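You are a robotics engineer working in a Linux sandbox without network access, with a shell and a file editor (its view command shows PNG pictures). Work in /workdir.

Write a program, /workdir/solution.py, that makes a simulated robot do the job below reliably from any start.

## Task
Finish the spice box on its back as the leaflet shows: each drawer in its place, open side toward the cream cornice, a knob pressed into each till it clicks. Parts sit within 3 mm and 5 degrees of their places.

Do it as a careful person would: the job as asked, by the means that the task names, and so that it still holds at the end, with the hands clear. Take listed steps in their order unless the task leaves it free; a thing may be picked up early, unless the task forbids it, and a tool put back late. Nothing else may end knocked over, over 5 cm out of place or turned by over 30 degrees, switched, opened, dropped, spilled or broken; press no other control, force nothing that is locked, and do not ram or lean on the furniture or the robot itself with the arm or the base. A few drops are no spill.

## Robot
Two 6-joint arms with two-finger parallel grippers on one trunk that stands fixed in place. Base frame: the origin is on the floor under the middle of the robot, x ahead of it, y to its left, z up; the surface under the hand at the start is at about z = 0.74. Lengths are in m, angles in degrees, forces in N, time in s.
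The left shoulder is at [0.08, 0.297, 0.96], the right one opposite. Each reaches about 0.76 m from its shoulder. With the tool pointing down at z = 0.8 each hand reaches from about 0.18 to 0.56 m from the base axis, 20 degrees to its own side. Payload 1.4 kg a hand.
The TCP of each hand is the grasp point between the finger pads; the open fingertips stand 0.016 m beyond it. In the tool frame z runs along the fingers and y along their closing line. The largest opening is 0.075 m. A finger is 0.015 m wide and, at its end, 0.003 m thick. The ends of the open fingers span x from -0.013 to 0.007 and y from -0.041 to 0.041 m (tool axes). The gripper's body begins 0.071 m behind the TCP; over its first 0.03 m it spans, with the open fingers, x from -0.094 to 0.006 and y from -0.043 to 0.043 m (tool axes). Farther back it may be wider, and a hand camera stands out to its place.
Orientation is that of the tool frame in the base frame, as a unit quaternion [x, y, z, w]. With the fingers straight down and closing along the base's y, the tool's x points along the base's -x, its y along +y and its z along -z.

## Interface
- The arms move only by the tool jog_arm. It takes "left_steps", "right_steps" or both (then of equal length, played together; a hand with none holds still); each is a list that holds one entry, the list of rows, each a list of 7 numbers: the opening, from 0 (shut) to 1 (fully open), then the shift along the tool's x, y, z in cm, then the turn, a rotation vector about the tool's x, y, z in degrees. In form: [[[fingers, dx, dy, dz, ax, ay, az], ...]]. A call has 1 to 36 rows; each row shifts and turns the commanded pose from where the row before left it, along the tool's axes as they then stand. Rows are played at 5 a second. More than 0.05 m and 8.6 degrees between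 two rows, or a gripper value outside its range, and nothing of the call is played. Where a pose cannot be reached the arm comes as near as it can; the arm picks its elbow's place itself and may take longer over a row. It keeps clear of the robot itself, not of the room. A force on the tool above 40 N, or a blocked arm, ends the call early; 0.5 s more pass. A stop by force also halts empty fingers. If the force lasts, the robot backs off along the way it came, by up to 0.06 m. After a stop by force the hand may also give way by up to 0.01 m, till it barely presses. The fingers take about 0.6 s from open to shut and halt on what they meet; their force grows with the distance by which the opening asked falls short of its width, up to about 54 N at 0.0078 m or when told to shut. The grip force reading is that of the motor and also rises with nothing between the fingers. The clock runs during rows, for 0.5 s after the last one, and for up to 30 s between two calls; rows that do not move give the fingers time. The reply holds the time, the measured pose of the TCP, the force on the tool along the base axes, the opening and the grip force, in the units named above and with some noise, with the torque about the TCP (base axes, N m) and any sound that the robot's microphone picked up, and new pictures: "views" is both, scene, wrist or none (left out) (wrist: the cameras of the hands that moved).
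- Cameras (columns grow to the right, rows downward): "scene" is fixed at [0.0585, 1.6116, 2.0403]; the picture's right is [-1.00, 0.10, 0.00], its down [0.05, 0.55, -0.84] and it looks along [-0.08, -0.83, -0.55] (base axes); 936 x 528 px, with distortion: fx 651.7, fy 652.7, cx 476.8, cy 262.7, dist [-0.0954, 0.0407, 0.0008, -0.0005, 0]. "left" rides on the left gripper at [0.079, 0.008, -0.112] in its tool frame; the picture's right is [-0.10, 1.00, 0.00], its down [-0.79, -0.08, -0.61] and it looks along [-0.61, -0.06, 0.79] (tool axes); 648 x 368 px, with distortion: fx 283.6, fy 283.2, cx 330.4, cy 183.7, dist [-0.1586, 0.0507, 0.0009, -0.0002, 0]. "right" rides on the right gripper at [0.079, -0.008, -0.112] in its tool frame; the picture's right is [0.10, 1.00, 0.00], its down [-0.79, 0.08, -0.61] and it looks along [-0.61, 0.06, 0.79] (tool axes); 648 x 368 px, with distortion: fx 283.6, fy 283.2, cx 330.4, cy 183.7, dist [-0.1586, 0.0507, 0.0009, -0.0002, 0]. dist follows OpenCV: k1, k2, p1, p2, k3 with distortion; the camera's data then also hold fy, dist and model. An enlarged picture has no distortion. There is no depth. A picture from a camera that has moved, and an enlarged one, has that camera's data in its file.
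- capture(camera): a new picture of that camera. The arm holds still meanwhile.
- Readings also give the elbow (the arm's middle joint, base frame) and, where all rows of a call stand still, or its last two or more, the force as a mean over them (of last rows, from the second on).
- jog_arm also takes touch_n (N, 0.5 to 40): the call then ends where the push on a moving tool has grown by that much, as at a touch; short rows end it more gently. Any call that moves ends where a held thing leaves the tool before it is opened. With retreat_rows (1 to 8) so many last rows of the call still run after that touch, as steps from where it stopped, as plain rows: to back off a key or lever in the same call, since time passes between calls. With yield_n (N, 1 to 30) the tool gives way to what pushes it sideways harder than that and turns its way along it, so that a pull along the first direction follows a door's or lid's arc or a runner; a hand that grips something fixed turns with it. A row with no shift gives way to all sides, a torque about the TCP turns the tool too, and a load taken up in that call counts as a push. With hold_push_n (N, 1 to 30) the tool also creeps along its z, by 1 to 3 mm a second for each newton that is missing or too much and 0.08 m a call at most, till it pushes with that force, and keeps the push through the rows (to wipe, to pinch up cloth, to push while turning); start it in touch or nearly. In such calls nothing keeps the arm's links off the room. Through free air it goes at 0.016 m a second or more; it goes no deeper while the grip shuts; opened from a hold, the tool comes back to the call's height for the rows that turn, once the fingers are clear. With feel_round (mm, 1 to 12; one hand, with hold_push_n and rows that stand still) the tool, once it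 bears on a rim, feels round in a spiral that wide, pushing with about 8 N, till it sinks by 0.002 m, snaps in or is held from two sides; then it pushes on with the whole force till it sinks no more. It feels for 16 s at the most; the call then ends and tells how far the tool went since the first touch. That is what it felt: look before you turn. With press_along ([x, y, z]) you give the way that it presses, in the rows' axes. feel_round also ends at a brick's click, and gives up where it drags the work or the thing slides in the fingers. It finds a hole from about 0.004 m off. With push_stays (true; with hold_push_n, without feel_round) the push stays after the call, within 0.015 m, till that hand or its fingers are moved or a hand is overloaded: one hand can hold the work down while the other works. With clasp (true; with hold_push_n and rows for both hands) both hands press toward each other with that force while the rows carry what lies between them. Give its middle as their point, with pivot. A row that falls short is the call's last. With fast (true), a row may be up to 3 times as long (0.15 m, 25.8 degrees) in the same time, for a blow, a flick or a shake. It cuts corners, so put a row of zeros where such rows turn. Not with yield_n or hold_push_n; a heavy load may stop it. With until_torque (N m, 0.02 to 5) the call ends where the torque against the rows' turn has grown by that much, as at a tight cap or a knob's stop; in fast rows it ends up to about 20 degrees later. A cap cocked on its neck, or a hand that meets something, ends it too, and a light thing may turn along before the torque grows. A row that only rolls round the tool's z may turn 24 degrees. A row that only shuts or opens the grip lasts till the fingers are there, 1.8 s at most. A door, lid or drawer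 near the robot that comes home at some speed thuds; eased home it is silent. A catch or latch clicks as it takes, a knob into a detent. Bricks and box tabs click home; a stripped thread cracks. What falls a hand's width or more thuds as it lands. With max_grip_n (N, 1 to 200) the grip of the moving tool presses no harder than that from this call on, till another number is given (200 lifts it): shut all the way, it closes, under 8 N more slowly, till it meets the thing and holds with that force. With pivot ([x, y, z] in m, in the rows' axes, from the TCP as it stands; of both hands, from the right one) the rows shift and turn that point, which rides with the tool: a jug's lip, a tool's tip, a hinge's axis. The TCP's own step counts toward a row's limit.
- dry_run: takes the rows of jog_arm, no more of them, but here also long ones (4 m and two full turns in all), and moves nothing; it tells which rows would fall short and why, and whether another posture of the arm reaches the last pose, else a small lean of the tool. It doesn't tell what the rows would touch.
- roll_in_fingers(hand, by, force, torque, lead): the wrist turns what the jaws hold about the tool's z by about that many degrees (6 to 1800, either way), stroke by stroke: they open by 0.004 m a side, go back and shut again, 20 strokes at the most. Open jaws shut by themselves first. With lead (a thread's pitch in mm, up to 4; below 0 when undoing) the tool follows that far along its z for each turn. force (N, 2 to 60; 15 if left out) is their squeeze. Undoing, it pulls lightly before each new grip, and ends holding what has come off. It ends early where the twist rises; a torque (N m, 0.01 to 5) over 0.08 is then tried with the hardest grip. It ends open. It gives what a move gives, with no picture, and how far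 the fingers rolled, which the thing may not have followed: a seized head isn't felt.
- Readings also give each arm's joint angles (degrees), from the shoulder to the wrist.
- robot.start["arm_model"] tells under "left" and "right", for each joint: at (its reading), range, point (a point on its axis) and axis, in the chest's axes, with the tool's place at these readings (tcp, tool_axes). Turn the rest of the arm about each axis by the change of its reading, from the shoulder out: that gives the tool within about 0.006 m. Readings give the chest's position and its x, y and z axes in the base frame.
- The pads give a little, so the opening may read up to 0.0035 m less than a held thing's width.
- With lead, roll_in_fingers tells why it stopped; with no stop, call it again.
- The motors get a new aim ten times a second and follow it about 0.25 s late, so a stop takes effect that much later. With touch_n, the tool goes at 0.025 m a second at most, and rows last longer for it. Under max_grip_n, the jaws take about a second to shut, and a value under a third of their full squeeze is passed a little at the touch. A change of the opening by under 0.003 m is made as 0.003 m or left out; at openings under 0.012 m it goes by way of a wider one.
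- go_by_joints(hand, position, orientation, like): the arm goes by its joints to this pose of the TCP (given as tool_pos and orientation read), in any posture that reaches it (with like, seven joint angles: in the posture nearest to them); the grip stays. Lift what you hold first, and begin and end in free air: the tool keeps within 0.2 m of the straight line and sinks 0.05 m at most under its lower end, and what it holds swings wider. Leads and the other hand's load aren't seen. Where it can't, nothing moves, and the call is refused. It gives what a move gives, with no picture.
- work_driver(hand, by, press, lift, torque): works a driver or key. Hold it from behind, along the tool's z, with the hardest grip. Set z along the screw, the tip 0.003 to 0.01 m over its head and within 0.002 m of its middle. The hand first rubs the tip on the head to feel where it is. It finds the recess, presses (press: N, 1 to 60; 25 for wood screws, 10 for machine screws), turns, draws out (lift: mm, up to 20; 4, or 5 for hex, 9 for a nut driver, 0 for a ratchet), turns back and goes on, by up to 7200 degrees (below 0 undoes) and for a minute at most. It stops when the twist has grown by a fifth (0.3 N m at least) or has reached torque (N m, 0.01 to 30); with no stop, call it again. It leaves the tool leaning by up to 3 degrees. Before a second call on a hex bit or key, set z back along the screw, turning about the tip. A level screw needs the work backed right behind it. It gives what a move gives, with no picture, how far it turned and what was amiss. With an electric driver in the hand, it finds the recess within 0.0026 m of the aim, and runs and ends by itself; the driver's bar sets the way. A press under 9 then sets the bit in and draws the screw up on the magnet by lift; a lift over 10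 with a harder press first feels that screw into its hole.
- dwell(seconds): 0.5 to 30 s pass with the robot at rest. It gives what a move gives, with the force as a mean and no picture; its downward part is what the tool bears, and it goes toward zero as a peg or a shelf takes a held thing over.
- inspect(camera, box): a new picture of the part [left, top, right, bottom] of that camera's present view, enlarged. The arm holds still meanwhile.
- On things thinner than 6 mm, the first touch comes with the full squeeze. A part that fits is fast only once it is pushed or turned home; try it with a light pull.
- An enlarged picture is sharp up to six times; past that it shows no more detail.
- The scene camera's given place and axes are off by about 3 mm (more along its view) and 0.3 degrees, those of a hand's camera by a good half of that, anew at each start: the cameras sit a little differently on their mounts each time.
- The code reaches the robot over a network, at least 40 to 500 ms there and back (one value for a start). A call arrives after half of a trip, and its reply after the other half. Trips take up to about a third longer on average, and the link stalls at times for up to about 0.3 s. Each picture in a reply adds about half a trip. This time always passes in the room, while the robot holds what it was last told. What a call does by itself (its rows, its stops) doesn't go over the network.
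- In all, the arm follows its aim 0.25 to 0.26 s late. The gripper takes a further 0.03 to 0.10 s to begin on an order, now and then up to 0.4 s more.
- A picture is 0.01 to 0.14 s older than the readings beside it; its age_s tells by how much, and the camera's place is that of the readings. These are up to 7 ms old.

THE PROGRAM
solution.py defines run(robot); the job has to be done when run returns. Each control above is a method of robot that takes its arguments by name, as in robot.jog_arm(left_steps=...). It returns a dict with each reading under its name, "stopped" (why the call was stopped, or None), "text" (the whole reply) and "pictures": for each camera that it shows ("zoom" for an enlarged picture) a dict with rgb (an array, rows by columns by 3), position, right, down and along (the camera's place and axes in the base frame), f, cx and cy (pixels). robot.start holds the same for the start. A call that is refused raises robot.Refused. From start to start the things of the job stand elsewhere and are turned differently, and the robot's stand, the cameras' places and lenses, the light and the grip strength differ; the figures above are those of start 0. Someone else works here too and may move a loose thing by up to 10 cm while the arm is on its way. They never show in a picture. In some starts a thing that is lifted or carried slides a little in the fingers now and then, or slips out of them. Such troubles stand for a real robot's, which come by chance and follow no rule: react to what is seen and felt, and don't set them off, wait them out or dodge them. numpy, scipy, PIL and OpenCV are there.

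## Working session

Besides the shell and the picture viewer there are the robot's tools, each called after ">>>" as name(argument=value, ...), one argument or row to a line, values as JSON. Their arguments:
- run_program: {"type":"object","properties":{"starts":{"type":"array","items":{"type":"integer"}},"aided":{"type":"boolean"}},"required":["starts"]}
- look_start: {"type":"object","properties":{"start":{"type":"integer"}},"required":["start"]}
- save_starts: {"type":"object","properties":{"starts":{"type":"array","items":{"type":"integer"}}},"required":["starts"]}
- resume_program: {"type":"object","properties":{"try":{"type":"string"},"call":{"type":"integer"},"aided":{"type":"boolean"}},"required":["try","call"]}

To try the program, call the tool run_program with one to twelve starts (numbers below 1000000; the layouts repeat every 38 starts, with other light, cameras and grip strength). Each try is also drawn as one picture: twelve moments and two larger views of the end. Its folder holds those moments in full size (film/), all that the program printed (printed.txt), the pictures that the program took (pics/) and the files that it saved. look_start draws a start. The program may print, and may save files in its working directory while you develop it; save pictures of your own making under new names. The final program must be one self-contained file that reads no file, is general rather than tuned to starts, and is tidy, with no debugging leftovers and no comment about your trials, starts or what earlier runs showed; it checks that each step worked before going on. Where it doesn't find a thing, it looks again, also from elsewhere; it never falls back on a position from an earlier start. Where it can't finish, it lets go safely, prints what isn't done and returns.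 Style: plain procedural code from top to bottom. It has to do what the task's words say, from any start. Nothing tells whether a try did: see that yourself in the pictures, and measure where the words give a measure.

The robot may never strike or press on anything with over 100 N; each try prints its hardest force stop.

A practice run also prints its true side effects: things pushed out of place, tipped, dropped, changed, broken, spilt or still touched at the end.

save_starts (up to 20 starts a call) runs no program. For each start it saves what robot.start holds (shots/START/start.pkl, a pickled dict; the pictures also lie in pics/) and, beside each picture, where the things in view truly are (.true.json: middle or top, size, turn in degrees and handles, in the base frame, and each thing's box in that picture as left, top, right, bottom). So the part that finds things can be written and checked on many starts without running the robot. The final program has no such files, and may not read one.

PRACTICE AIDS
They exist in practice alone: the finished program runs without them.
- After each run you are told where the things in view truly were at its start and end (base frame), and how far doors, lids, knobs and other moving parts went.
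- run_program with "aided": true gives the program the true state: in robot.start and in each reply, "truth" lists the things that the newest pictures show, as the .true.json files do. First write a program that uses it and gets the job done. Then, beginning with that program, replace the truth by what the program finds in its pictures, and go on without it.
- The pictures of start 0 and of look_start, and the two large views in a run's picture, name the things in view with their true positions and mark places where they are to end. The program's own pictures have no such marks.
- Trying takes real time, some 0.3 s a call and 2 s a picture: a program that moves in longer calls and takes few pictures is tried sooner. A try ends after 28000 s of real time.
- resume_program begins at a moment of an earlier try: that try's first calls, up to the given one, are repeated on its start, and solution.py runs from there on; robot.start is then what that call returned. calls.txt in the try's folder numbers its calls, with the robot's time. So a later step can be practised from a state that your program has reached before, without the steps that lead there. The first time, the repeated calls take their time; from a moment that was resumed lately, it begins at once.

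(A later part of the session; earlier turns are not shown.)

```bash
cd /workdir; cat src/p3_things.py
```

```text
# ---------------------------------------------------------------- finding the drawers

def drawer_shape(wide):
    """A drawer in its own frame: the origin is the middle of its front, x points to its open side."""
    half = 32 if wide else 23
    plate = np.array([(-23, -half, -12), (23, half, 0)]) * MM
    body = np.array([(-22.9, 0.1 - half, -69.3), (22.9, half - 0.1, -12)]) * MM

    def wires(block):
        return [(a, b) for a, b in itertools.combinations(corners(block), 2) if (a != b).sum() == 1]

    outer = dotted(wires(plate) + [line for line in wires(body) if min(line[0][2], line[1][2]) < plate[0, 2]], 4 * MM)

    def outline(eye):
        shown = ~crossed(outer[:, :3], eye, plate) & ~crossed(outer[:, :3], eye, body)
        return np.vstack([outer[shown], HOLE[:len(HOLE) * int(unit(eye)[2] > 0.25)]])

    def front(eye):
        dots = outline(eye)
        return dots[dots[:, 2] > -13 * MM]

    block = np.array([(*plate[0, :2], -70 * MM), plate[1]])
    return SimpleNamespace(plate=plate, block=block, outline=outline, front=front, solids=[corners(block)],
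                           middle=block.mean(0), skin=lattice(*block, 0.024),
                           sides=turn("z", np.arange(0, 360, 180 if wide else 90) * DEG))


HOLE = circle((0, 0, -0.3 * MM), 4.7 * MM, 16)
NARROW, WIDE = drawer_shape(False), drawer_shape(True)
UPSIDE_DOWN = shift(DRAWER_FOOT) @ turn("x", np.pi)
# The fronts' tints (red against green, green against blue), less that of the board.
TINTS = {"blue": (-0.32, -0.58), "teal": (-0.97, -0.36), "green": (-0.32, -0.04), "yellow": (0.05, 0.72),
         "purple": (0.28, -0.55), "orange": (0.26, -0.01), "cream": (-0.14, -0.13)}


def loose(turning, sliding):
    """The stiffness for a pose that is known to so many degrees and millimetres."""
    return np.diag(np.r_[np.broadcast_to(turning, 3) * DEG, np.broadcast_to(sliding, 3) * MM] ** -2.0)


def flat_on(frame, turning, sliding):
    """The stiffness for a thing that may turn and slide on its floor, but not tilt."""
    axes = np.kron(np.eye(2), frame[:3, :3])
    return axes.T @ loose((0.02, 0.02, turning), (sliding, sliding, 0.3)) @ axes


def best_shots(shots, points, count):
    """The pictures that show some points best."""
    merit = [visible(shot, points).mean() ** 2 * shot.zoom ** 0.5 / length(points.mean(0) - shot.pose[:3, 3])
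             for shot in shots]
    return [shots[k] for k in np.argsort(merit)[::-1][:count] if merit[k] > 0.5]


def plan_grid(z, area=AREA):
    x, y = np.meshgrid(*(np.arange(low, high, 2 * MM) for low, high in area.T), indexing="ij")
    return np.dstack([x, y, np.full_like(x, z)]).astype(np.float32)


def plan_view(shot, grid):
    """A picture's pixels for a level grid, and the weight that each deserves."""
    spots, away = project(shot, grid), shot.pose[:3, 3] - grid
    clear = shot.free.copy()
    beam = carried(shot.arm.body, corners(grown(BEAM, 6 * MM)))
    for solid in (corners(CARCASS), corners(CORNICE), corners(FEET), beam):
        if grid[..., 2].min() < 0:
            paint(clear, shot, solid, 0)
    weight = sample(clear, spots, False) * np.clip(away[..., 2] / length(away) ** 2 / 3.5, 0, 1) ** 2
    return spots, weight.astype(np.float32)


def paint(mask, shot, points, value):
    """Fill the picture of a convex solid."""
    local = carried(inverse(shot.pose), np.linspace(points[:, None], points, 9).reshape(-1, 3))
    local = local[local[:, 2] > 0.4 * length(local)]
    if len(local) > 2:
        cv2.fillConvexPoly(mask, cv2.convexHull(np.clip(pixels(shot, local), -3000, 3000).astype(np.int32)), value)


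def peaks(merit, count, apart):
    rows, columns = np.nonzero((merit == cv2.dilate(merit, np.ones((apart, apart)))) & (merit > 0))
    order = np.argsort(-merit[rows, columns])[:count]
    return zip(rows[order], columns[order])


def drawer_guesses(shots, dropped):
    """Poses at which the pictures agree on a rectangle of a drawer's size, at the height of its upper side."""
    angles = np.arange(18) * 10 * DEG
    lying = shift((-35 * MM, 0, -23 * MM)) @ turn("y", -np.pi / 2)
    on_edge = shift((-35 * MM, 0, -32 * MM)) @ turn("y", -np.pi / 2) @ turn("z", np.pi / 2)
    upright, ends = np.array([np.eye(4), UPSIDE_DOWN][:1 + dropped]), turn("z", np.array([0, np.pi]))
    standing = [(NARROW, 23, 23, upright), (WIDE, 23, 32, upright)]
    flat, tall = [(NARROW, 35, 23, ends @ lying), (WIDE, 35, 32, ends @ lying)], [(WIDE, 35, 23, ends @ on_edge)]
    guesses = []
    levels = [(-6, standing), (-13, standing + tall), (-21, tall), (-30, flat), (-39, flat)]
    for z, kinds in levels + [(46, flat), (64, tall), (70, standing)] * dropped:
        grid = plan_grid(z * MM, AREA if z < 0 else grown(CARCASS[:, :2], 0.05))
        edges, total = np.zeros((18,) + grid.shape[:2], np.float32), 0.3
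        for shot in shots:
            spots, weight = plan_view(shot, grid)
            dx, dy = np.gradient(cv2.GaussianBlur(sample(shot.tone, spots), (0, 0), 0.7), axis=(0, 1))
            xx, xy, yy = (dx * dx).sum(-1), (dx * dy).sum(-1), (dy * dy).sum(-1)
            strength = weight * np.minimum(np.sqrt(xx + yy), 0.03) / (xx + yy + 1e-9) ** 2
            for k, (cos, sin) in enumerate(zip(np.cos(angles).tolist(), np.sin(angles).tolist())):
                edges[k] += strength * (cos * cos * xx + 2 * cos * sin * xy + sin * sin * yy) ** 2
            total = total + weight
        edges /= total
        for shape, a, b, seats in kinds:
            merits = []
            for k, angle in enumerate(angles):
                sides = []
                for quarter, (across, along) in enumerate(((a, b), (b, a))):
                    for sign in (1, -1):
                        line = carried(turn("z", angle + quarter * np.pi / 2),
                                       np.linspace((sign * across, -along, 0), (sign * across, along, 0), 40) / 2)
                        kernel = np.zeros((55, 55), np.float32)
                        np.add.at(kernel, tuple(np.round(line[:, :2] + 27).astype(int).T), 1 / 40)
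                        sides.append(cv2.filter2D(edges[(k + 9 * quarter) % 18], -1, kernel))
                merits.append(np.sqrt(np.maximum(sides, 0)).mean(0) + np.sqrt(np.maximum(np.min(sides, 0), 0)))
            merit, best = np.max(merits, 0), np.argmax(merits, 0)
            for row, column in peaks(merit, 12, 11):
                place = shift(grid[row, column]) @ turn("z", angles[best[row, column]])
                guesses.append((merit[row, column], shape, place @ seats))
    return sorted(guesses, key=lambda guess: -guess[0])


def tint(rgb):
    logs = np.log(np.asarray(rgb, np.float32) + 6)
    return logs[..., :2] - logs[..., 1:]


def board_tint(shots):
    """The board's tint in one camera's pictures."""
    points = lattice((-0.12, -0.38, BOARD), (0.12, 0.38, BOARD), 0.02)
    points = points[abs(points[:, 1]) > 0.17]
    return np.median(np.vstack([tint(sample(shot.rgb, project(shot, points)))[visible(shot, points)]
                                for shot in shots]), 0)


def plate_tint(shape, frame, shots):
    x, y, _ = shape.plate[1] - 4 * MM
    faces = [(UP, [(a, b, 0) for a in (-x, 0, x) for b in (-y, y)])]
    for sign in (1, -1):
        faces += [((sign, 0, 0), [(sign * (x + 4 * MM), b, -5 * MM) for b in (-y, 0, y)]),
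                  ((0, sign, 0), [(a, sign * (y + 4 * MM), -5 * MM) for a in (-x, 0, x)])]
    tints = []
    for shot, (normal, points) in itertools.product(shots, faces):
        if unit(carried(inverse(frame), shot.pose[:3, 3]) - points[0]) @ normal > 0.45:
            placed = carried(frame, np.array(points))
            tints += list(tint(sample(shot.rgb, project(shot, placed)))[visible(shot, placed)] - shot.arm.board_tint)
    return np.median(tints, 0) if tints else np.full(2, 9.0)


def middle(thing):
    return carried(thing.pose, thing.shape.middle)


def fit_drawer(shape, frame, shots, turning=10, sliding=6):
    match = fit(shape.front, frame, shots, loose(turning, sliding), (6, 4))
    return fit(shape.outline, match.pose, shots, loose(turning, sliding), (4, 3, 2, 2))


def find_drawers(job, shots):
    """Give a pose to each lost drawer that the pictures show."""
    offers = []
    for _, shape, frames in drawer_guesses(shots, job.surveyed)[:60]:
        for frame in frames:
            near = best_shots(shots, carried(frame, shape.solids[0]), 8)
            match = fit_drawer(shape, frame, near)
            seen = plate_tint(shape, match.pose, near)
            for drawer in job.drawers:
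                unlike = length(seen - TINTS[drawer.name])
                if drawer.shape is shape and unlike < 0.35 and match.share > 0.38 and match.hits > 60:
                    offers.append((match.share - 0.5 * unlike, drawer, match.pose, seen))
    for merit, drawer, frame, seen in sorted(offers, key=lambda offer: -offer[0]):
        place = carried(frame, drawer.shape.middle)
        if drawer.pose is None and all(other.pose is None or length(middle(other) - place) > 42 * MM
                                       for other in job.drawers):
            drawer.pose, drawer.votes = frame, np.zeros(len(drawer.shape.sides))
            log("  found", drawer.name, f"{merit:.2f}", place / MM, "tint", seen)  #dbg
    for drawer in job.drawers:
        if drawer.pose is not None and not drawer.votes.any():
            judge_sides(job, drawer, shots)


def side_points(drawer):
    """A grid over each side that may be the open one."""
    grids = []
    for side in drawer.shape.sides:
        half = drawer.shape.plate[1, 1] - 2 * MM
        y, z = np.meshgrid(np.linspace(-half, half, 20), np.linspace(-14 * MM, -65 * MM, 26))
        grids.append(carried(drawer.pose @ side, np.dstack([np.full_like(y, 22.5 * MM), y, z])))
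    return np.array(grids)


def unblocked(job, points, eyes, but):
    """Which points neither the box nor another drawer hides from the eyes."""
    clear = in_the_open(job.arms[0], points, eyes) & ~crossed(points, eyes, CORNICE)
    for other in job.drawers:
        if other is not but and other.pose is not None and not other.done:
            back = inverse(other.pose)
            clear &= ~crossed(carried(back, points), carried(back, eyes), grown(other.shape.block, 2 * MM))
    return clear


def judge_sides(job, drawer, shots):
    """Vote on the open side: a wall shows only its grain, an opening shows shaded inner corners."""
    for k, grid in enumerate(side_points(drawer)):
        normal, points = (drawer.pose @ drawer.shape.sides[k])[:3, 0], grid.reshape(-1, 3)
        for shot in shots:
            away = shot.pose[:3, 3] - points.mean(0)
            quality = min(unit(away) @ normal / 0.45, 1) * min(0.2 * shot.zoom ** 0.5 / length(away), 1)
            if quality > 0.3 and (visible(shot, points) & unblocked(job, points, shot.pose[:3, 3], drawer)).all():
                shade = 2 * np.log(sample(shot.tone, project(shot, grid)).mean(-1) + 0.03)
                shade -= shade.mean(0)
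                rough = abs(shade - shade.mean(1)[:, None]).mean()
                drawer.votes[k] += quality * np.clip(np.log(rough / 0.052), -0.8, 0.8)
    best = drawer.votes.argmax()
    drawer.pose, drawer.votes = drawer.pose @ drawer.shape.sides[best], np.roll(drawer.votes, -best)


def side_known(drawer):
    facing_down = drawer.pose[2, 0] < -0.7
    return (drawer.votes[0] - drawer.votes[1:].max() > 0.9 and drawer.votes[0] > 0.45 and drawer.votes[1:].max() < 0.2
            or drawer.votes[1:].max() < -0.5 and (facing_down or drawer.votes[0] > 0))


# ---------------------------------------------------------------- finding the knobs and the leaflet

def knob_shape():
    """A knob in its own frame: the origin is the middle of its head, the peg points along -z."""
    profile = np.array([(7, 0), (6.1, 5.5), (4.6, 9.6), (2.9, 10.5), (-2.9, 10.5), (-4, 9.8), (-7.3, 5.7), (-10.2, 5.5),
                        (-14.4, 7.5), (-14.5, 4), (-23.1, 4), (-24.5, 2.7)]) * MM
    levels = np.arange(6.85, -24.5, -0.4) * MM
    radii = np.interp(-levels, -profile[:, 0], profile[:, 1])
    slopes = np.diff(profile[:, 1]) / np.diff(profile[:, 0])
    slopes = slopes[np.searchsorted(-profile[:, 0], -levels) - 1][1::2]
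    rims = np.vstack([circle((0, 0, z), radius, int(4 * radius / MM) + 8) for z, radius in profile[1:]])

    def outline(eye):
        z, radius = levels[1::2], radii[1::2]
        cosine = (radius + slopes * (eye[2] - z)) / max(length(eye[:2]), 1e-6)
        dots = [rims]
        for sign in (1, -1):
            angle = np.arctan2(eye[1], eye[0]) + sign * np.arccos(np.clip(cosine, -1, 1))
            outward = np.c_[np.cos(angle), np.sin(angle)]
            dots.append(np.c_[radius[:, None] * outward, z, unit(np.c_[slopes[:, None] * outward, 0 * z + 1])]
                        [abs(cosine) < 1])
        dots = np.vstack(dots)
        way = eye - dots[:, :3]
        start = (dots[:, :2] * way[:, :2]).sum(1, keepdims=True) / (way[:, :2] ** 2).sum(1, keepdims=True)
        steps = np.c_[(levels - dots[:, 2:3]) / np.where(abs(way[:, 2:]) < 1e-6, 1e-6, way[:, 2:]), -start]
        passed = dots[:, None, :3] + steps[..., None] * way[:, None]
        inside = np.interp(-passed[..., 2], -profile[:, 0], profile[:, 1], 0, 0) - length(passed[..., :2])
        return dots[inside.max(1) < 0.05 * MM]

    solids = [np.vstack([circle((0, 0, z), radius, 12)[:, :3] for z, radius in part])
              for part in (profile[[1, 2, 3, 4, 6]], profile[7:9], profile[9:])]
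    return SimpleNamespace(outline=outline, solids=solids, skin=np.vstack(solids)[::2], middle=np.array([0, 0, -5 * MM]))


KNOB = knob_shape()


def redness(shot):
    """How much redder than the board each pixel is."""
    return tint(shot.tone ** 2 * 255)[..., 0] - shot.arm.board_tint[0]


def in_red(shot):
    """The picture with edges only where a knob's colour ends."""
    red = cv2.GaussianBlur(np.clip(redness(shot), -0.05, 0.25), (0, 0), 0.5 * shot.grain)
    return SimpleNamespace(**{**vars(shot), "tone": np.dstack([0.4 * red] * 3)})


def over_block(points, block):
    return ((points[..., :2] > block[0, :2]) & (points[..., :2] < block[1, :2])).all(-1)


def floor_under(job, points):
    on_board = over_block(carried(inverse(job.board), points), PLANK)
    return np.where(over_block(points, CARCASS), 0, np.where(on_board, BOARD, TABLE))


def lying_knob(job, place, heading, tilt=76 * DEG):
    """A knob on the board or the table, with its peg toward a heading."""
    place = np.array(place, float)
    place[..., 2] = floor_under(job, place) + 10.6 * MM
    return shift(place) @ turn("z", heading) @ turn("y", -tilt)


def slid(shape, frame, shot, reach, level=True):
    """A pose, moved by up to a reach to where a picture's edges suit it best."""
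    centre, eye = carried(frame, shape.middle), shot.pose[:3, 3]
    scale = carried(inverse(shot.pose), centre)[2] / shot.focus[0]
    move = shot.pose[:3, :2] @ best_slide(shot, frame, shape.outline, min(reach / scale / shot.grain, 50))[0] * scale
    ray = unit(centre + move - eye)
    return shift(move - ray * move[2] / ray[2] if level and ray[2] < -0.3 else move) @ frame


def fit_knob(frame, shots, keys, turning, sliding):
    """Fit a knob first by its colour's outline and then by all its edges."""
    match = fit(KNOB.outline, frame, keys, loose((turning, turning, 0.1), sliding), (6, 4, 3))
    return fit(KNOB.outline, match.pose, shots, loose((turning, turning, 0.1), 1.5), (2, 2))


def keyed(place, shots):
    """The pictures in which a knob at a place stands out best; the box is too much like it in colour."""
    return shots if place[2] > -20 * MM else [in_red(shot) for shot in shots]


def knob_at(job, place, shots, reach=0.0):
    """The best fit of a knob with its head near a place, turned any way."""
    keys = keyed(place, shots)
    starts = list(lying_knob(job, [place] * 10, np.arange(10) * np.pi / 5))
    starts += [shift(rise * MM * UP) @ lying_knob(job, place, 0, tilt) for rise, tilt in ((-3.6, np.pi), (5, 0))]
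    if reach and shots:
        starts += [slid(KNOB, start, keys[0], reach) for start in starts]
    matches = [fit(KNOB.outline, start, keys, loose((20, 20, 0.1), 3), (6, 4, 3)) for start in starts]
    matches.sort(key=lambda match: -match.share)
    return max((fit_knob(match.pose, shots, keys, 10, 2) for match in matches[:4]), key=lambda match: match.share)


def red_spots(job, shots):
    """Places on the board and the table at which the pictures agree on a knob's colour."""
    grid = plan_grid(0)
    grid[..., 2] = np.minimum(floor_under(job, grid), BOARD) + 10 * MM
    merit, total = 0, 0.15
    for shot in shots:
        covered = SimpleNamespace(**{**vars(shot), "free": shot.free.copy()})
        for drawer in job.drawers:
            if drawer.pose is not None:
                paint(covered.free, shot, carried(drawer.pose, corners(grown(drawer.shape.block, MM))), 0)
        spots, weight = plan_view(covered, grid)
        merit, total = merit + weight * np.clip(sample(redness(shot), spots), 0, 0.2), total + weight
    merit = cv2.GaussianBlur(merit / total, (0, 0), 2.5)
    return [(grid[peak].astype(float), merit[peak]) for peak in peaks(merit * (merit > 0.06), 16, 9)]


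def odd_spots(job, shots):
    """Places on the filled box at which something covers part of a drawer's front."""
    spots = []
    for drawer in job.drawers:
        half = drawer.shape.plate[1, :2] - 2 * MM
        grid = plan_grid(0, np.array([-half, half]) + np.array(CELLS[drawer.name]) * MM)
        views = [(sample(shot.rgb, project(shot, grid)), visible(shot, grid), shot.arm) for shot in shots]
        odd = [np.where(shown, length(tint(rgb) - arm.board_tint - TINTS[drawer.name]), np.nan)
               for rgb, shown, arm in views if shown.mean() > 0.6]
        if drawer.done and odd:
            odd = cv2.GaussianBlur(np.nan_to_num(np.fmin.reduce(odd)).astype(np.float32), (0, 0), 2)
            spots += [(grid[peak] + 10 * MM * UP, 0.1) for peak in peaks(odd * (odd > 0.18), 2, 7)]
    return spots


def is_new(job, frame, but=None):
    place = carried(frame, KNOB.middle)
    return all(knob is but or knob.pose is None or length(middle(knob) - place) > 15 * MM for knob in job.knobs)


def find_knobs(job, shots):
    """Give poses to lost knobs where the pictures plainly show one, and note the hunches that remain."""
    offers = []
    for place, merit in red_spots(job, shots) + odd_spots(job, shots):
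        near = [shot for shot in shots if unblocked(job, place, shot.pose[:3, 3], None)]
        near = best_shots(near, place + lattice((-1, -1, 0), (1, 1, 0), 1) * 12 * MM, 5)
        match = knob_at(job, place, near, 16 * MM * (place[2] > 0))
        log("   spot", place / MM, f"{merit:.3f} {match.share:.2f} {match.hits}", match.pose[:3, 3] / MM, match.pose[:3, 2])  #dbg
        likely = 3 * MM < match.pose[2, 3] - floor_under(job, place) < 28 * MM
        offers.append((match.share * likely, merit, match.pose if likely else lying_knob(job, place, 0)))
    job.hunches, lost = [], [knob for knob in job.knobs if knob.pose is None]
    for share, merit, frame in sorted(offers, key=lambda offer: -offer[0] - 5 * offer[1]):
        if lost and is_new(job, frame):
            if (share > 0.58 or merit > 0.115) and frame[2, 3] < -20 * MM:
                lost.pop(0).pose = frame
            else:
                job.hunches.append(frame)


def find_leaflet(job, shots):
    """Place the leaflet's lower edge by where its bright sheet ends."""
    rise = np.array([np.cos(63 * DEG), 0, np.sin(63 * DEG)])
    rim = np.array([(0, y) for y in np.linspace(-0.19, 0.19, 12)]
                   + [(s, y) for s in (0.02, 0.05, 0.08) for y in (-0.21, 0.21)])
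    inward = np.where(rim[:, :1] == 0, rise, -np.sign(rim[:, 1:]) * (0, 1, 0)) * 7 * MM
    points = rim[:, :1] * rise + rim[:, 1:] * (0, 1, 0)
    places = lattice((0.14, -0.16, -0.2), (0.32, 0.16, 0.2), 0.008)
    frames = shift(np.c_[places[:, :2], np.full(len(places), TABLE)]) @ turn("z", places[:, 2] * 2)
    merit, total = 0, 5
    for shot in best_shots(shots, lattice((0.22, -0.15, TABLE), (0.22, 0.15, TABLE), 0.02), 8):
        spots = [project(shot, carried(frames, points + sign * inward)).reshape(-1, 41 * len(points), 2)
                 for sign in (1, -1)]
        light, shown = shot.tone[..., 2].copy(), in_view(shot, spots[0]) & in_view(shot, spots[1])
        step = np.clip(sample(light, spots[0]) - sample(light, spots[1]), -0.08, 0.08)
        merit = merit + (step * shown).reshape(len(frames), -1).sum(1)
        total = total + shown.reshape(len(frames), -1).sum(1)
    if np.max(merit / total) > 0.03:
        job.leaflet = frames[(merit / total).argmax()]
    log("  leaflet", np.max(merit / total), untwist(job.leaflet) * 1000)  #dbg
```

```bash
cd /workdir; cat src/p4_plan.py; cat src/p6_run.py; cat src/dbg.py; cat b.sh build.py
```

```text
# ---------------------------------------------------------------- choosing an arm, a grasp and a way

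def pointing(heading, tilt, side=0.0):
    """A tool that points down, leaning by a tilt toward a heading; all in degrees."""
    return turn("z", np.multiply(heading, DEG)) @ turn("y", np.pi - np.multiply(tilt, DEG)) @ turn("x", side * DEG)


def is_upright(frame):
    return bool(frame[2, 2] > 0.7)


def drawer_grasps(drawer):
    """Grasps on the front plate, or on the foot of a drawer that has fallen on its front.

    A grasp has the tool's pose in the thing's frame, the width held, the opening before it and a cost.
    """
    grasps, ends = [], [np.eye(4)] + [UPSIDE_DOWN] * bool(drawer.pose[2, 2] < -0.7)
    tilts = (-52, -40, -28, -14, 0, 12, 24, 36, 48, 60)
    tilts += () if is_upright(drawer.pose) else (-120, -105, -90, -75, 75, 90, 105, 120)
    for end, heading, tilt in itertools.product(ends, (0, 90, 180, 270), tilts):
        on_walls = heading % 180 == 0
        width, depth = 2 * drawer.shape.plate[1, int(on_walls)], (10 if on_walls else 7) * MM
        cost = 0.15 * (width > 50 * MM) + 0.25 * (min(abs(tilt), 60) / 50) ** 2
        if on_walls or end is ends[0]:
            grasps.append(SimpleNamespace(pose=end @ shift(-depth * UP) @ pointing(heading, tilt) @ shift(-PAD),
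                                          width=width, opening=min(width + 14 * MM, FULL_OPENING),
                                          square=end is ends[0], cost=cost))
    return grasps


def square_grasps(frame):
    """Grasps on a lying knob's head that are square to its axis. Only those can put it into a hole."""
    level = inverse(frame) @ shift(frame[:3, 3]) @ turn("z", np.arctan2(-frame[1, 2], -frame[0, 2]))
    grasps = []
    for heading, tilt, roll, high in itertools.product((0, 180), range(-36, 52, 6), (0, -14, 14), (0, 2.5 * MM)):
        tool = turn("z", roll * DEG) @ level @ pointing(heading, tilt) @ shift(-PAD - high * UP)
        grasps += [SimpleNamespace(pose=tool, width=21 * MM, opening=opening * MM, square=True,
                                   cost=0.1 * (roll != 0) + 0.15 * (high > 0) + 0.15 * (opening < 30))
                   for opening in (34, 27)]
    return grasps


def rough_grasps(job, frame, count):
    """Grasps from any side that serve to lay a knob down somewhere else."""
    level = inverse(frame) @ shift(frame[:3, 3]) @ turn("z", np.arctan2(-frame[1, 2], -frame[0, 2]))
    heading, tilt, side, high, aside = job.random.uniform((0, -42, -34, -1, -4), (360, 62, 34, 5, 4), (count, 5)).T
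    across = abs(np.sin(heading * DEG))
    tools = (level @ shift(np.outer(across, (7 * MM, 0, 0))) @ pointing(heading, tilt, side)
             @ shift(np.c_[aside, 0 * high, -high] * MM - PAD))
    costs = 0.4 + 0.2 * across + (side / 36) ** 2 + np.maximum(high, 0) ** 2 * (1 + across) / 30 + (aside / 7) ** 2
    return [SimpleNamespace(pose=tool, width=21 * MM, opening=(27 + 5 * wide) * MM, square=False, cost=cost)
            for tool, wide, cost in zip(tools, np.round(3 * across), costs)]


def strain(job, arm, tools, opening, lift):
    """What it costs to work at each pose and to lift from it; infinite where that cannot be done."""
    joints, slack = joints_for(arm, tools)
    able = np.nonzero((slack > 2.5 * DEG) & (abs(joints[:, 0]) < 85 * DEG) & (joints[:, 1] > -45 * DEG))[0]
    tips, rest = hand_points(opening)
    able = able[headroom(job.heights[0], tools[able], tips) > 0]
    able = able[headroom(job.heights[2], tools[able], rest) > MM]
    joints, slack, places = joints[able], slack[able], tools[able]
    room = beam_room(arm, joints, np.vstack([tips, rest]))
    for height in {min(lift, 22 * MM), lift}:
        above = raised(arm, places, height, tips)
        postures, spare = joints_for(arm, above)
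        slack, near = np.minimum(slack, spare + 2 * DEG), room < 60 * MM
        room[near] = np.minimum(beam_room(arm, postures[near], np.vstack([tips, rest])), room[near])
        room[near] *= headroom(job.heights[2], above[near], rest) > MM
    cost = np.full(len(tools), np.inf)
    cost[able] = (0.3 * np.clip(1 - slack / (15 * DEG), 0, 1) ** 2
                  + 1.4 * (headroom(job.heights[2], places, tips) < 0.3 * MM)
                  + 1.4 * (headroom(job.heights[6], places, rest) < 2 * MM)
                  + 0.2 * (headroom(job.heights[6], places, tips) < 0)
                  + 0.3 * np.clip(1 - headroom(job.heights[12], places, rest) / (12 * MM), 0, 1)
                  + 0.8 * np.clip(1 - room / (22 * MM), 0, 1)
                  + 0.4 * np.clip(1 - joints[:, 2] / (65 * DEG), 0, 1)
                  + 0.05 * (joints[:, 4] ** 2 + 0.3 * joints[:, 5] ** 2))
    cost[able[(slack < 2.5 * DEG) | (room < 5 * MM)]] = np.inf
    return cost


def strains(job, holds, frames, lift):
    """The strain of each hold (an arm and a grasp) on a thing at each of its poses."""
    table = np.empty((len(holds), len(frames)))
    for arm, opening in itertools.product(job.arms, {grasp.opening for _, grasp in holds}):
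        rows = [k for k, hold in enumerate(holds) if hold[0] is arm and hold[1].opening == opening]
        if rows:
            tools = frames @ np.array([holds[k][1].pose for k in rows])[:, None]
            table[rows] = strain(job, arm, tools.reshape(-1, 4, 4), opening, lift).reshape(len(rows), -1)
    return table


def cell_pose(drawer):
    return shift(np.r_[CELLS[drawer.name], 0] * MM)


def goals_for(job, thing):
    """The poses at which the hand lets go of a thing for good, what each costs, and the drawer that it is about."""
    if thing.shape is not KNOB:
        return shift(np.array([16, 20, 25, 30])[:, None] * MM * UP) @ cell_pose(thing), [0, 0.05, 0.3, 0.6], [thing] * 4
    spins = shift(KNOB_SEAT * UP) @ turn("z", np.arange(0, 360, 12) * DEG)
    bare = [drawer for drawer in job.drawers if drawer.done and drawer.knob is None for _ in spins]
    return (np.array([shift(drawer.pose[:3, 3]) @ spins[k % len(spins)] for k, drawer in enumerate(bare)]),
            [0.25 * (drawer.shape is WIDE) for drawer in bare], bare)


def resting_places(job, shape, frame):
    """Poses on free spots of the board at which to set down a thing that now has a pose, and what each costs."""
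    spots = carried(job.board, lattice((-0.15, -0.36, BOARD), (0.1, 0.36, BOARD), 0.028))
    radius = 28 * MM if shape is KNOB else length(shape.plate[1]) + 2 * MM if is_upright(frame) else 48 * MM
    disc = np.vstack([circle(np.zeros(3), r, 20)[:, :3] for r in np.arange(radius, 0, -10 * MM)])
    spots = spots[headroom(job.heights[6], shift(spots), disc) > -MM]
    costs = 0.15 * (headroom(job.heights[12], shift(spots), disc * 1.3) < -MM)
    for hunch in job.hunches[:6]:
        costs += 2 * (length((spots - hunch[:3, 3])[:, :2]) < radius + 25 * MM)
    order = np.argsort(7 * costs + job.random.uniform(0, 0.9, len(spots)) + 2 * abs(spots[:, 1]))[:45]
    spots, headings = np.repeat(spots[order], 15, 0), np.tile(np.arange(15) * 24 * DEG, len(order))
    if shape is KNOB:
        return lying_knob(job, spots, headings), np.repeat(costs[order], 15)
    seats, axis = [shift(-DRAWER_FOOT)], abs(frame[2, :2]).argmax()
    ups = [] if is_upright(frame) else [np.sign(frame[2, axis]) * np.eye(3)[axis]] if frame[2, 2] > -0.7 else \
        [(1, 0, 0), (-1, 0, 0)]
    for up in ups:
        level = twist(np.r_[np.cross(up, UP) * np.pi / 2, 0, 0, 0]) @ shift(-shape.middle)
        seats.append(shift(-carried(level, shape.solids[0])[:, 2].min() * UP) @ level)
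    frames = np.concatenate([shift(spots) @ turn("z", headings) @ seat for seat in seats])
    return frames, np.tile(np.repeat(costs[order], 15), len(seats))


def plan_move(job, thing):
    """The first move of the cheapest way to a thing's place: at once, or set down and grasped anew on the way."""
    if thing.shape is KNOB:
        if abs(thing.pose[2, 2]) > 0.85:
            return None
        thing.pose = thing.pose @ turn("z", np.arctan2(thing.pose[2, 1], thing.pose[2, 0]))
        grasps = square_grasps(thing.pose) + rough_grasps(job, thing.pose, 30000)
        if not 0.1 < thing.pose[2, 2] < 0.4:
            grasps += square_grasps(lying_knob(job, np.zeros(3), 0))
    else:
        grasps = drawer_grasps(thing)
    map_room(job, without=thing)
    holds = list(itertools.product(job.arms, grasps))
    own = np.array([1 + grasp.cost for _, grasp in holds])
    goals, goal_costs, drawers = goals_for(job, thing)
    taking = strains(job, holds, thing.pose[None], 40 * MM)[:, 0]
    for arm, tool in thing.failed:
        misses = untwist(inverse(tool) @ thing.pose @ np.array([grasp.pose for _, grasp in holds]))
        taking += 0.6 * np.array([a is arm for a, _ in holds]) * (length(misses[:, :3]) < 20 * DEG)
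    kept = np.nonzero(np.isfinite(taking) | [grasp.square for _, grasp in holds])[0]
    holds, own, taking = [holds[k] for k in kept], own[kept], taking[kept]
    giving = np.full((len(holds), len(goals)), np.inf)
    able = [k for k, (_, grasp) in enumerate(holds) if grasp.square
            and (thing.shape is not KNOB or grasp.pose[2, 2] < -0.1)]
    giving[able] = strains(job, [holds[k] for k in able], goals, (35 if thing.shape is KNOB else 72) * MM) + goal_costs
    if thing.shape is KNOB:
        camera_heights = np.array([(grasp.pose @ arm.mount)[2, 3] for arm, grasp in holds])
        giving += 0.25 * (np.clip(1 - camera_heights / (28 * MM), 0, 3) ** 2 / 2)[:, None]
    best = (own + taking + giving.min(1)).argmin()
    cost, end = (own + taking + giving.min(1))[best], giving[best].argmin()
    move = SimpleNamespace(hold=holds[best], target=goals[end], drawer=drawers[end], cost=cost)
    if cost > 2.3:
        useful = np.union1d(*(np.argsort(costs)[:min(np.isfinite(costs).sum(), 70)]
                              for costs in (own + taking, own + giving.min(1))))
        useful = useful if thing.shape is KNOB else np.arange(len(holds))
        places, place_costs = resting_places(job, thing.shape, thing.pose)
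        resting = strains(job, [holds[k] for k in useful], places, 50 * MM) + place_costs
        onward = giving.min(1)[useful]
        for _ in range(2):
            remaining = (resting + (own[useful] + onward)[:, None]).min(0, initial=np.inf)
            onward = np.minimum(onward, (resting + remaining).min(1, initial=np.inf))
        ways = resting + remaining + (own + taking)[useful, None]
        if ways.min(initial=np.inf) < cost:
            best, end = np.unravel_index(ways.argmin(), ways.shape)
            move = SimpleNamespace(hold=holds[useful[best]], target=places[end], drawer=None, cost=ways.min())
    map_room(job)
    return move if np.isfinite(move.cost) else None


def any_way(job, count):
    """Tools that lean by up to 60 degrees and are turned any way."""
    heading, lean, spin = job.random.uniform(0, (2 * np.pi, 1.1, 2 * np.pi), (count, 3)).T
    return turn("z", heading) @ turn("y", np.pi - lean ** 0.5) @ turn("z", spin)


def plan_nudge(job, thing):
    """An arm and the poses between which its shut fingers push a thing to where it is easier to grasp."""
    centre, tools, options = middle(thing), any_way(job, 2500), []
    skin = carried(thing.pose, thing.shape.skin) - centre
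    floor = centre[2] + skin[:, 2].min()
    height = 0.6 * (centre[2] - floor) + 7 * MM * (thing.shape is KNOB and thing.pose[2, 2] < -0.85)
    ways = circle(np.zeros(3), 1, 16)[:, :3]
    backs = centre * (1, 1, 0) + (floor + height) * UP + ways * ((skin @ ways.T).min(0)[:, None] - 9 * MM)
    starts = [[strain(job, arm, shift(back) @ tools @ shift(-FINGERTIP), 0, 30 * MM) for arm in job.arms]
              for back in backs]
    map_room(job, without=thing)
    for way, back, costs in zip(ways, backs, starts):
        path = centre + np.outer((15, 30, 45), way * MM)
        now, then = carried(inverse(job.board), np.array([centre, path[-1]]))[:, :2]
        inward = abs(then) < np.maximum(abs(now), (0.18 if now[0] < 0 else 0.12, 0.38)) + 2 * MM
        if not inward.all() or headroom(job.heights[2], shift(path), skin * (0.5, 0.5, 1)).min() < -4 * MM:
            continue
        ease = sum(np.isfinite(strain(job, arm, shift(path[-1]) @ tools[:800] @ shift(-PAD), opening, 30 * MM)).sum()
                   * share for arm in job.arms for opening, share in ((0, 0.2), (34 * MM, 1)))
        for arm, cost in zip(job.arms, costs):
            able = np.argsort(cost)[:min(np.isfinite(cost).sum(), 150)]
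            poses = shift(back + np.outer((0, 25, 50), way * MM))[:, None] @ tools[able] @ shift(-FINGERTIP)
            cost = cost[able] + sum(strain(job, arm, later, 0, 30 * MM) for later in poses[1:])
            cost += 0.5 * abs(tools[able, :3, 1] @ way) - np.log(1 + ease) + job.random.uniform(0, 0.4)
            options += [(cost.min(), arm, poses[::2, cost.argmin()])] if np.isfinite(cost).any() else []
    map_room(job)
    return min(options, key=lambda option: option[0])[1:] if options else None


def do_all(job, things):
    """Place some things, the farthest first; come back to those that fail."""
    for _ in range(3):
        left = [thing for thing in things if not thing.done]
        while left:
            left.sort(key=lambda thing: np.inf if thing.pose is None else -thing.pose[0, 3] * (thing.shape is KNOB))
            thing = left.pop(0)
            thing.done = place(job, thing)
            log("RESULT", thing.name, thing.done, DBG.t)  #dbg
            dump(job, f"d{DBG.calls}")  #dbg


def run(robot):
    robot = Counted(robot)  #dbg
    job = get_ready(robot)
    if job is None:
        print("Nothing is done: the spice box was not found.")
        return
    dump(job, "ready")  #dbg
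    job.shots = []  #dbg
    do_all(job, job.drawers)
    do_all(job, job.knobs[:sum(drawer.done for drawer in job.drawers)])
    park(job, job.active)
    for drawer in job.drawers:
        if not drawer.done or drawer.knob is None:
            print(f"Not done: the {drawer.name} drawer", "has no knob." if drawer.done else "is not in its place.")
    import resource; print(DBG.calls, DBG.t, resource.getrusage(0).ru_maxrss // 1000, "MB", round(time.process_time()), "s cpu")  #dbg
import pickle, os, time
np.set_printoptions(precision=2, suppress=True, linewidth=200)
DBG = SimpleNamespace(file=None, n=0, calls=0, truth={}, shots=[], t=0, trails=[], verbose=False)
def log(*a):
    if DBG.file is None: DBG.file = open('log.txt', 'w')
    print(f'[{DBG.calls}]', *a, file=DBG.file, flush=True)
def trace(job, arm, reply):
    DBG.t = reply['time']
    tail = [l for l in reply['text'].split('\n') if not l.startswith(('time', 'left_', 'right_', 'chest', 'left joints allow', 'right joints allow'))]
    if reply['stopped'] or any(tail): log('   !', arm.name, reply['stopped'], ' | '.join(tail)[:400])
class Counted:
    def __init__(s, r): s.r = r; s.Refused = r.Refused; s.start = r.start
    def __getattr__(s, k):
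        def f(**a):
            DBG.calls += 1
            out = getattr(s.r, k)(**a)
            if out.get('truth'): DBG.truth = out['truth']
            return out
        return f
def keep(job, shot):
    d = {k: v for k, v in vars(shot).items() if k not in ('arm', 'tone')}
    d.update(hand=shot.arm.name, truth=DBG.truth, call=DBG.calls, opening=shot.arm.opening)
    d['rgb'] = cv2.imencode('.png', d['rgb'])[1]; d['free'] = cv2.imencode('.png', d['free'])[1]
    shot.id = DBG.calls
    os.makedirs('s', exist_ok=True); pickle.dump(d, open(f's/{DBG.calls:04d}.pkl', 'wb'))
class Pk(pickle.Pickler):
    def persistent_id(s, o):
        for n in ('NARROW', 'WIDE', 'KNOB'):
            if o is globals().get(n): return n
        if isinstance(o, Counted): return 'robot'
        if isinstance(o, np.ndarray) and o.ndim == 3 and o.dtype == np.float32 and o.size > 500000: return 'tone'
class Un(pickle.Unpickler):
    def persistent_load(s, n): return globals().get(n) if n.isupper() else None
def dump(job, name):
    shots = job.shots
    if name != 'ready': job.shots = []
    with open(name + '.pkl', 'wb') as f: Pk(f).dump((job, DBG.calls))
    pickle.dump(DBG.trails, open('trails.pkl', 'wb'))
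    job.shots = shots; log('DUMP', name)
def undump(path):
    job, DBG.calls = Un(open(path, 'rb')).load()
    for s in job.shots: s.tone = cv2.GaussianBlur(np.sqrt(s.rgb.astype(np.float32) / 255), (0, 0), 0.7 * s.grain)
    return job
cd /workdir; python3 build.py p2_vision p3_things p4_plan p5_work ${1:-t_run}
import sys,re
parts=sys.argv[1:]; final='final' in parts
src=''.join(open(f'/workdir/src/{p}.py').read() for p in ['p1_base']+([] if final else ['dbg'])+[p for p in parts if p!='final'])
if final: src=''.join(l for l in src.splitlines(True) if not l.rstrip().endswith('#dbg'))
open('/workdir/solution.py','w').write(src); compile(src,'solution.py','exec'); print(len(src.splitlines()),'lines')
```

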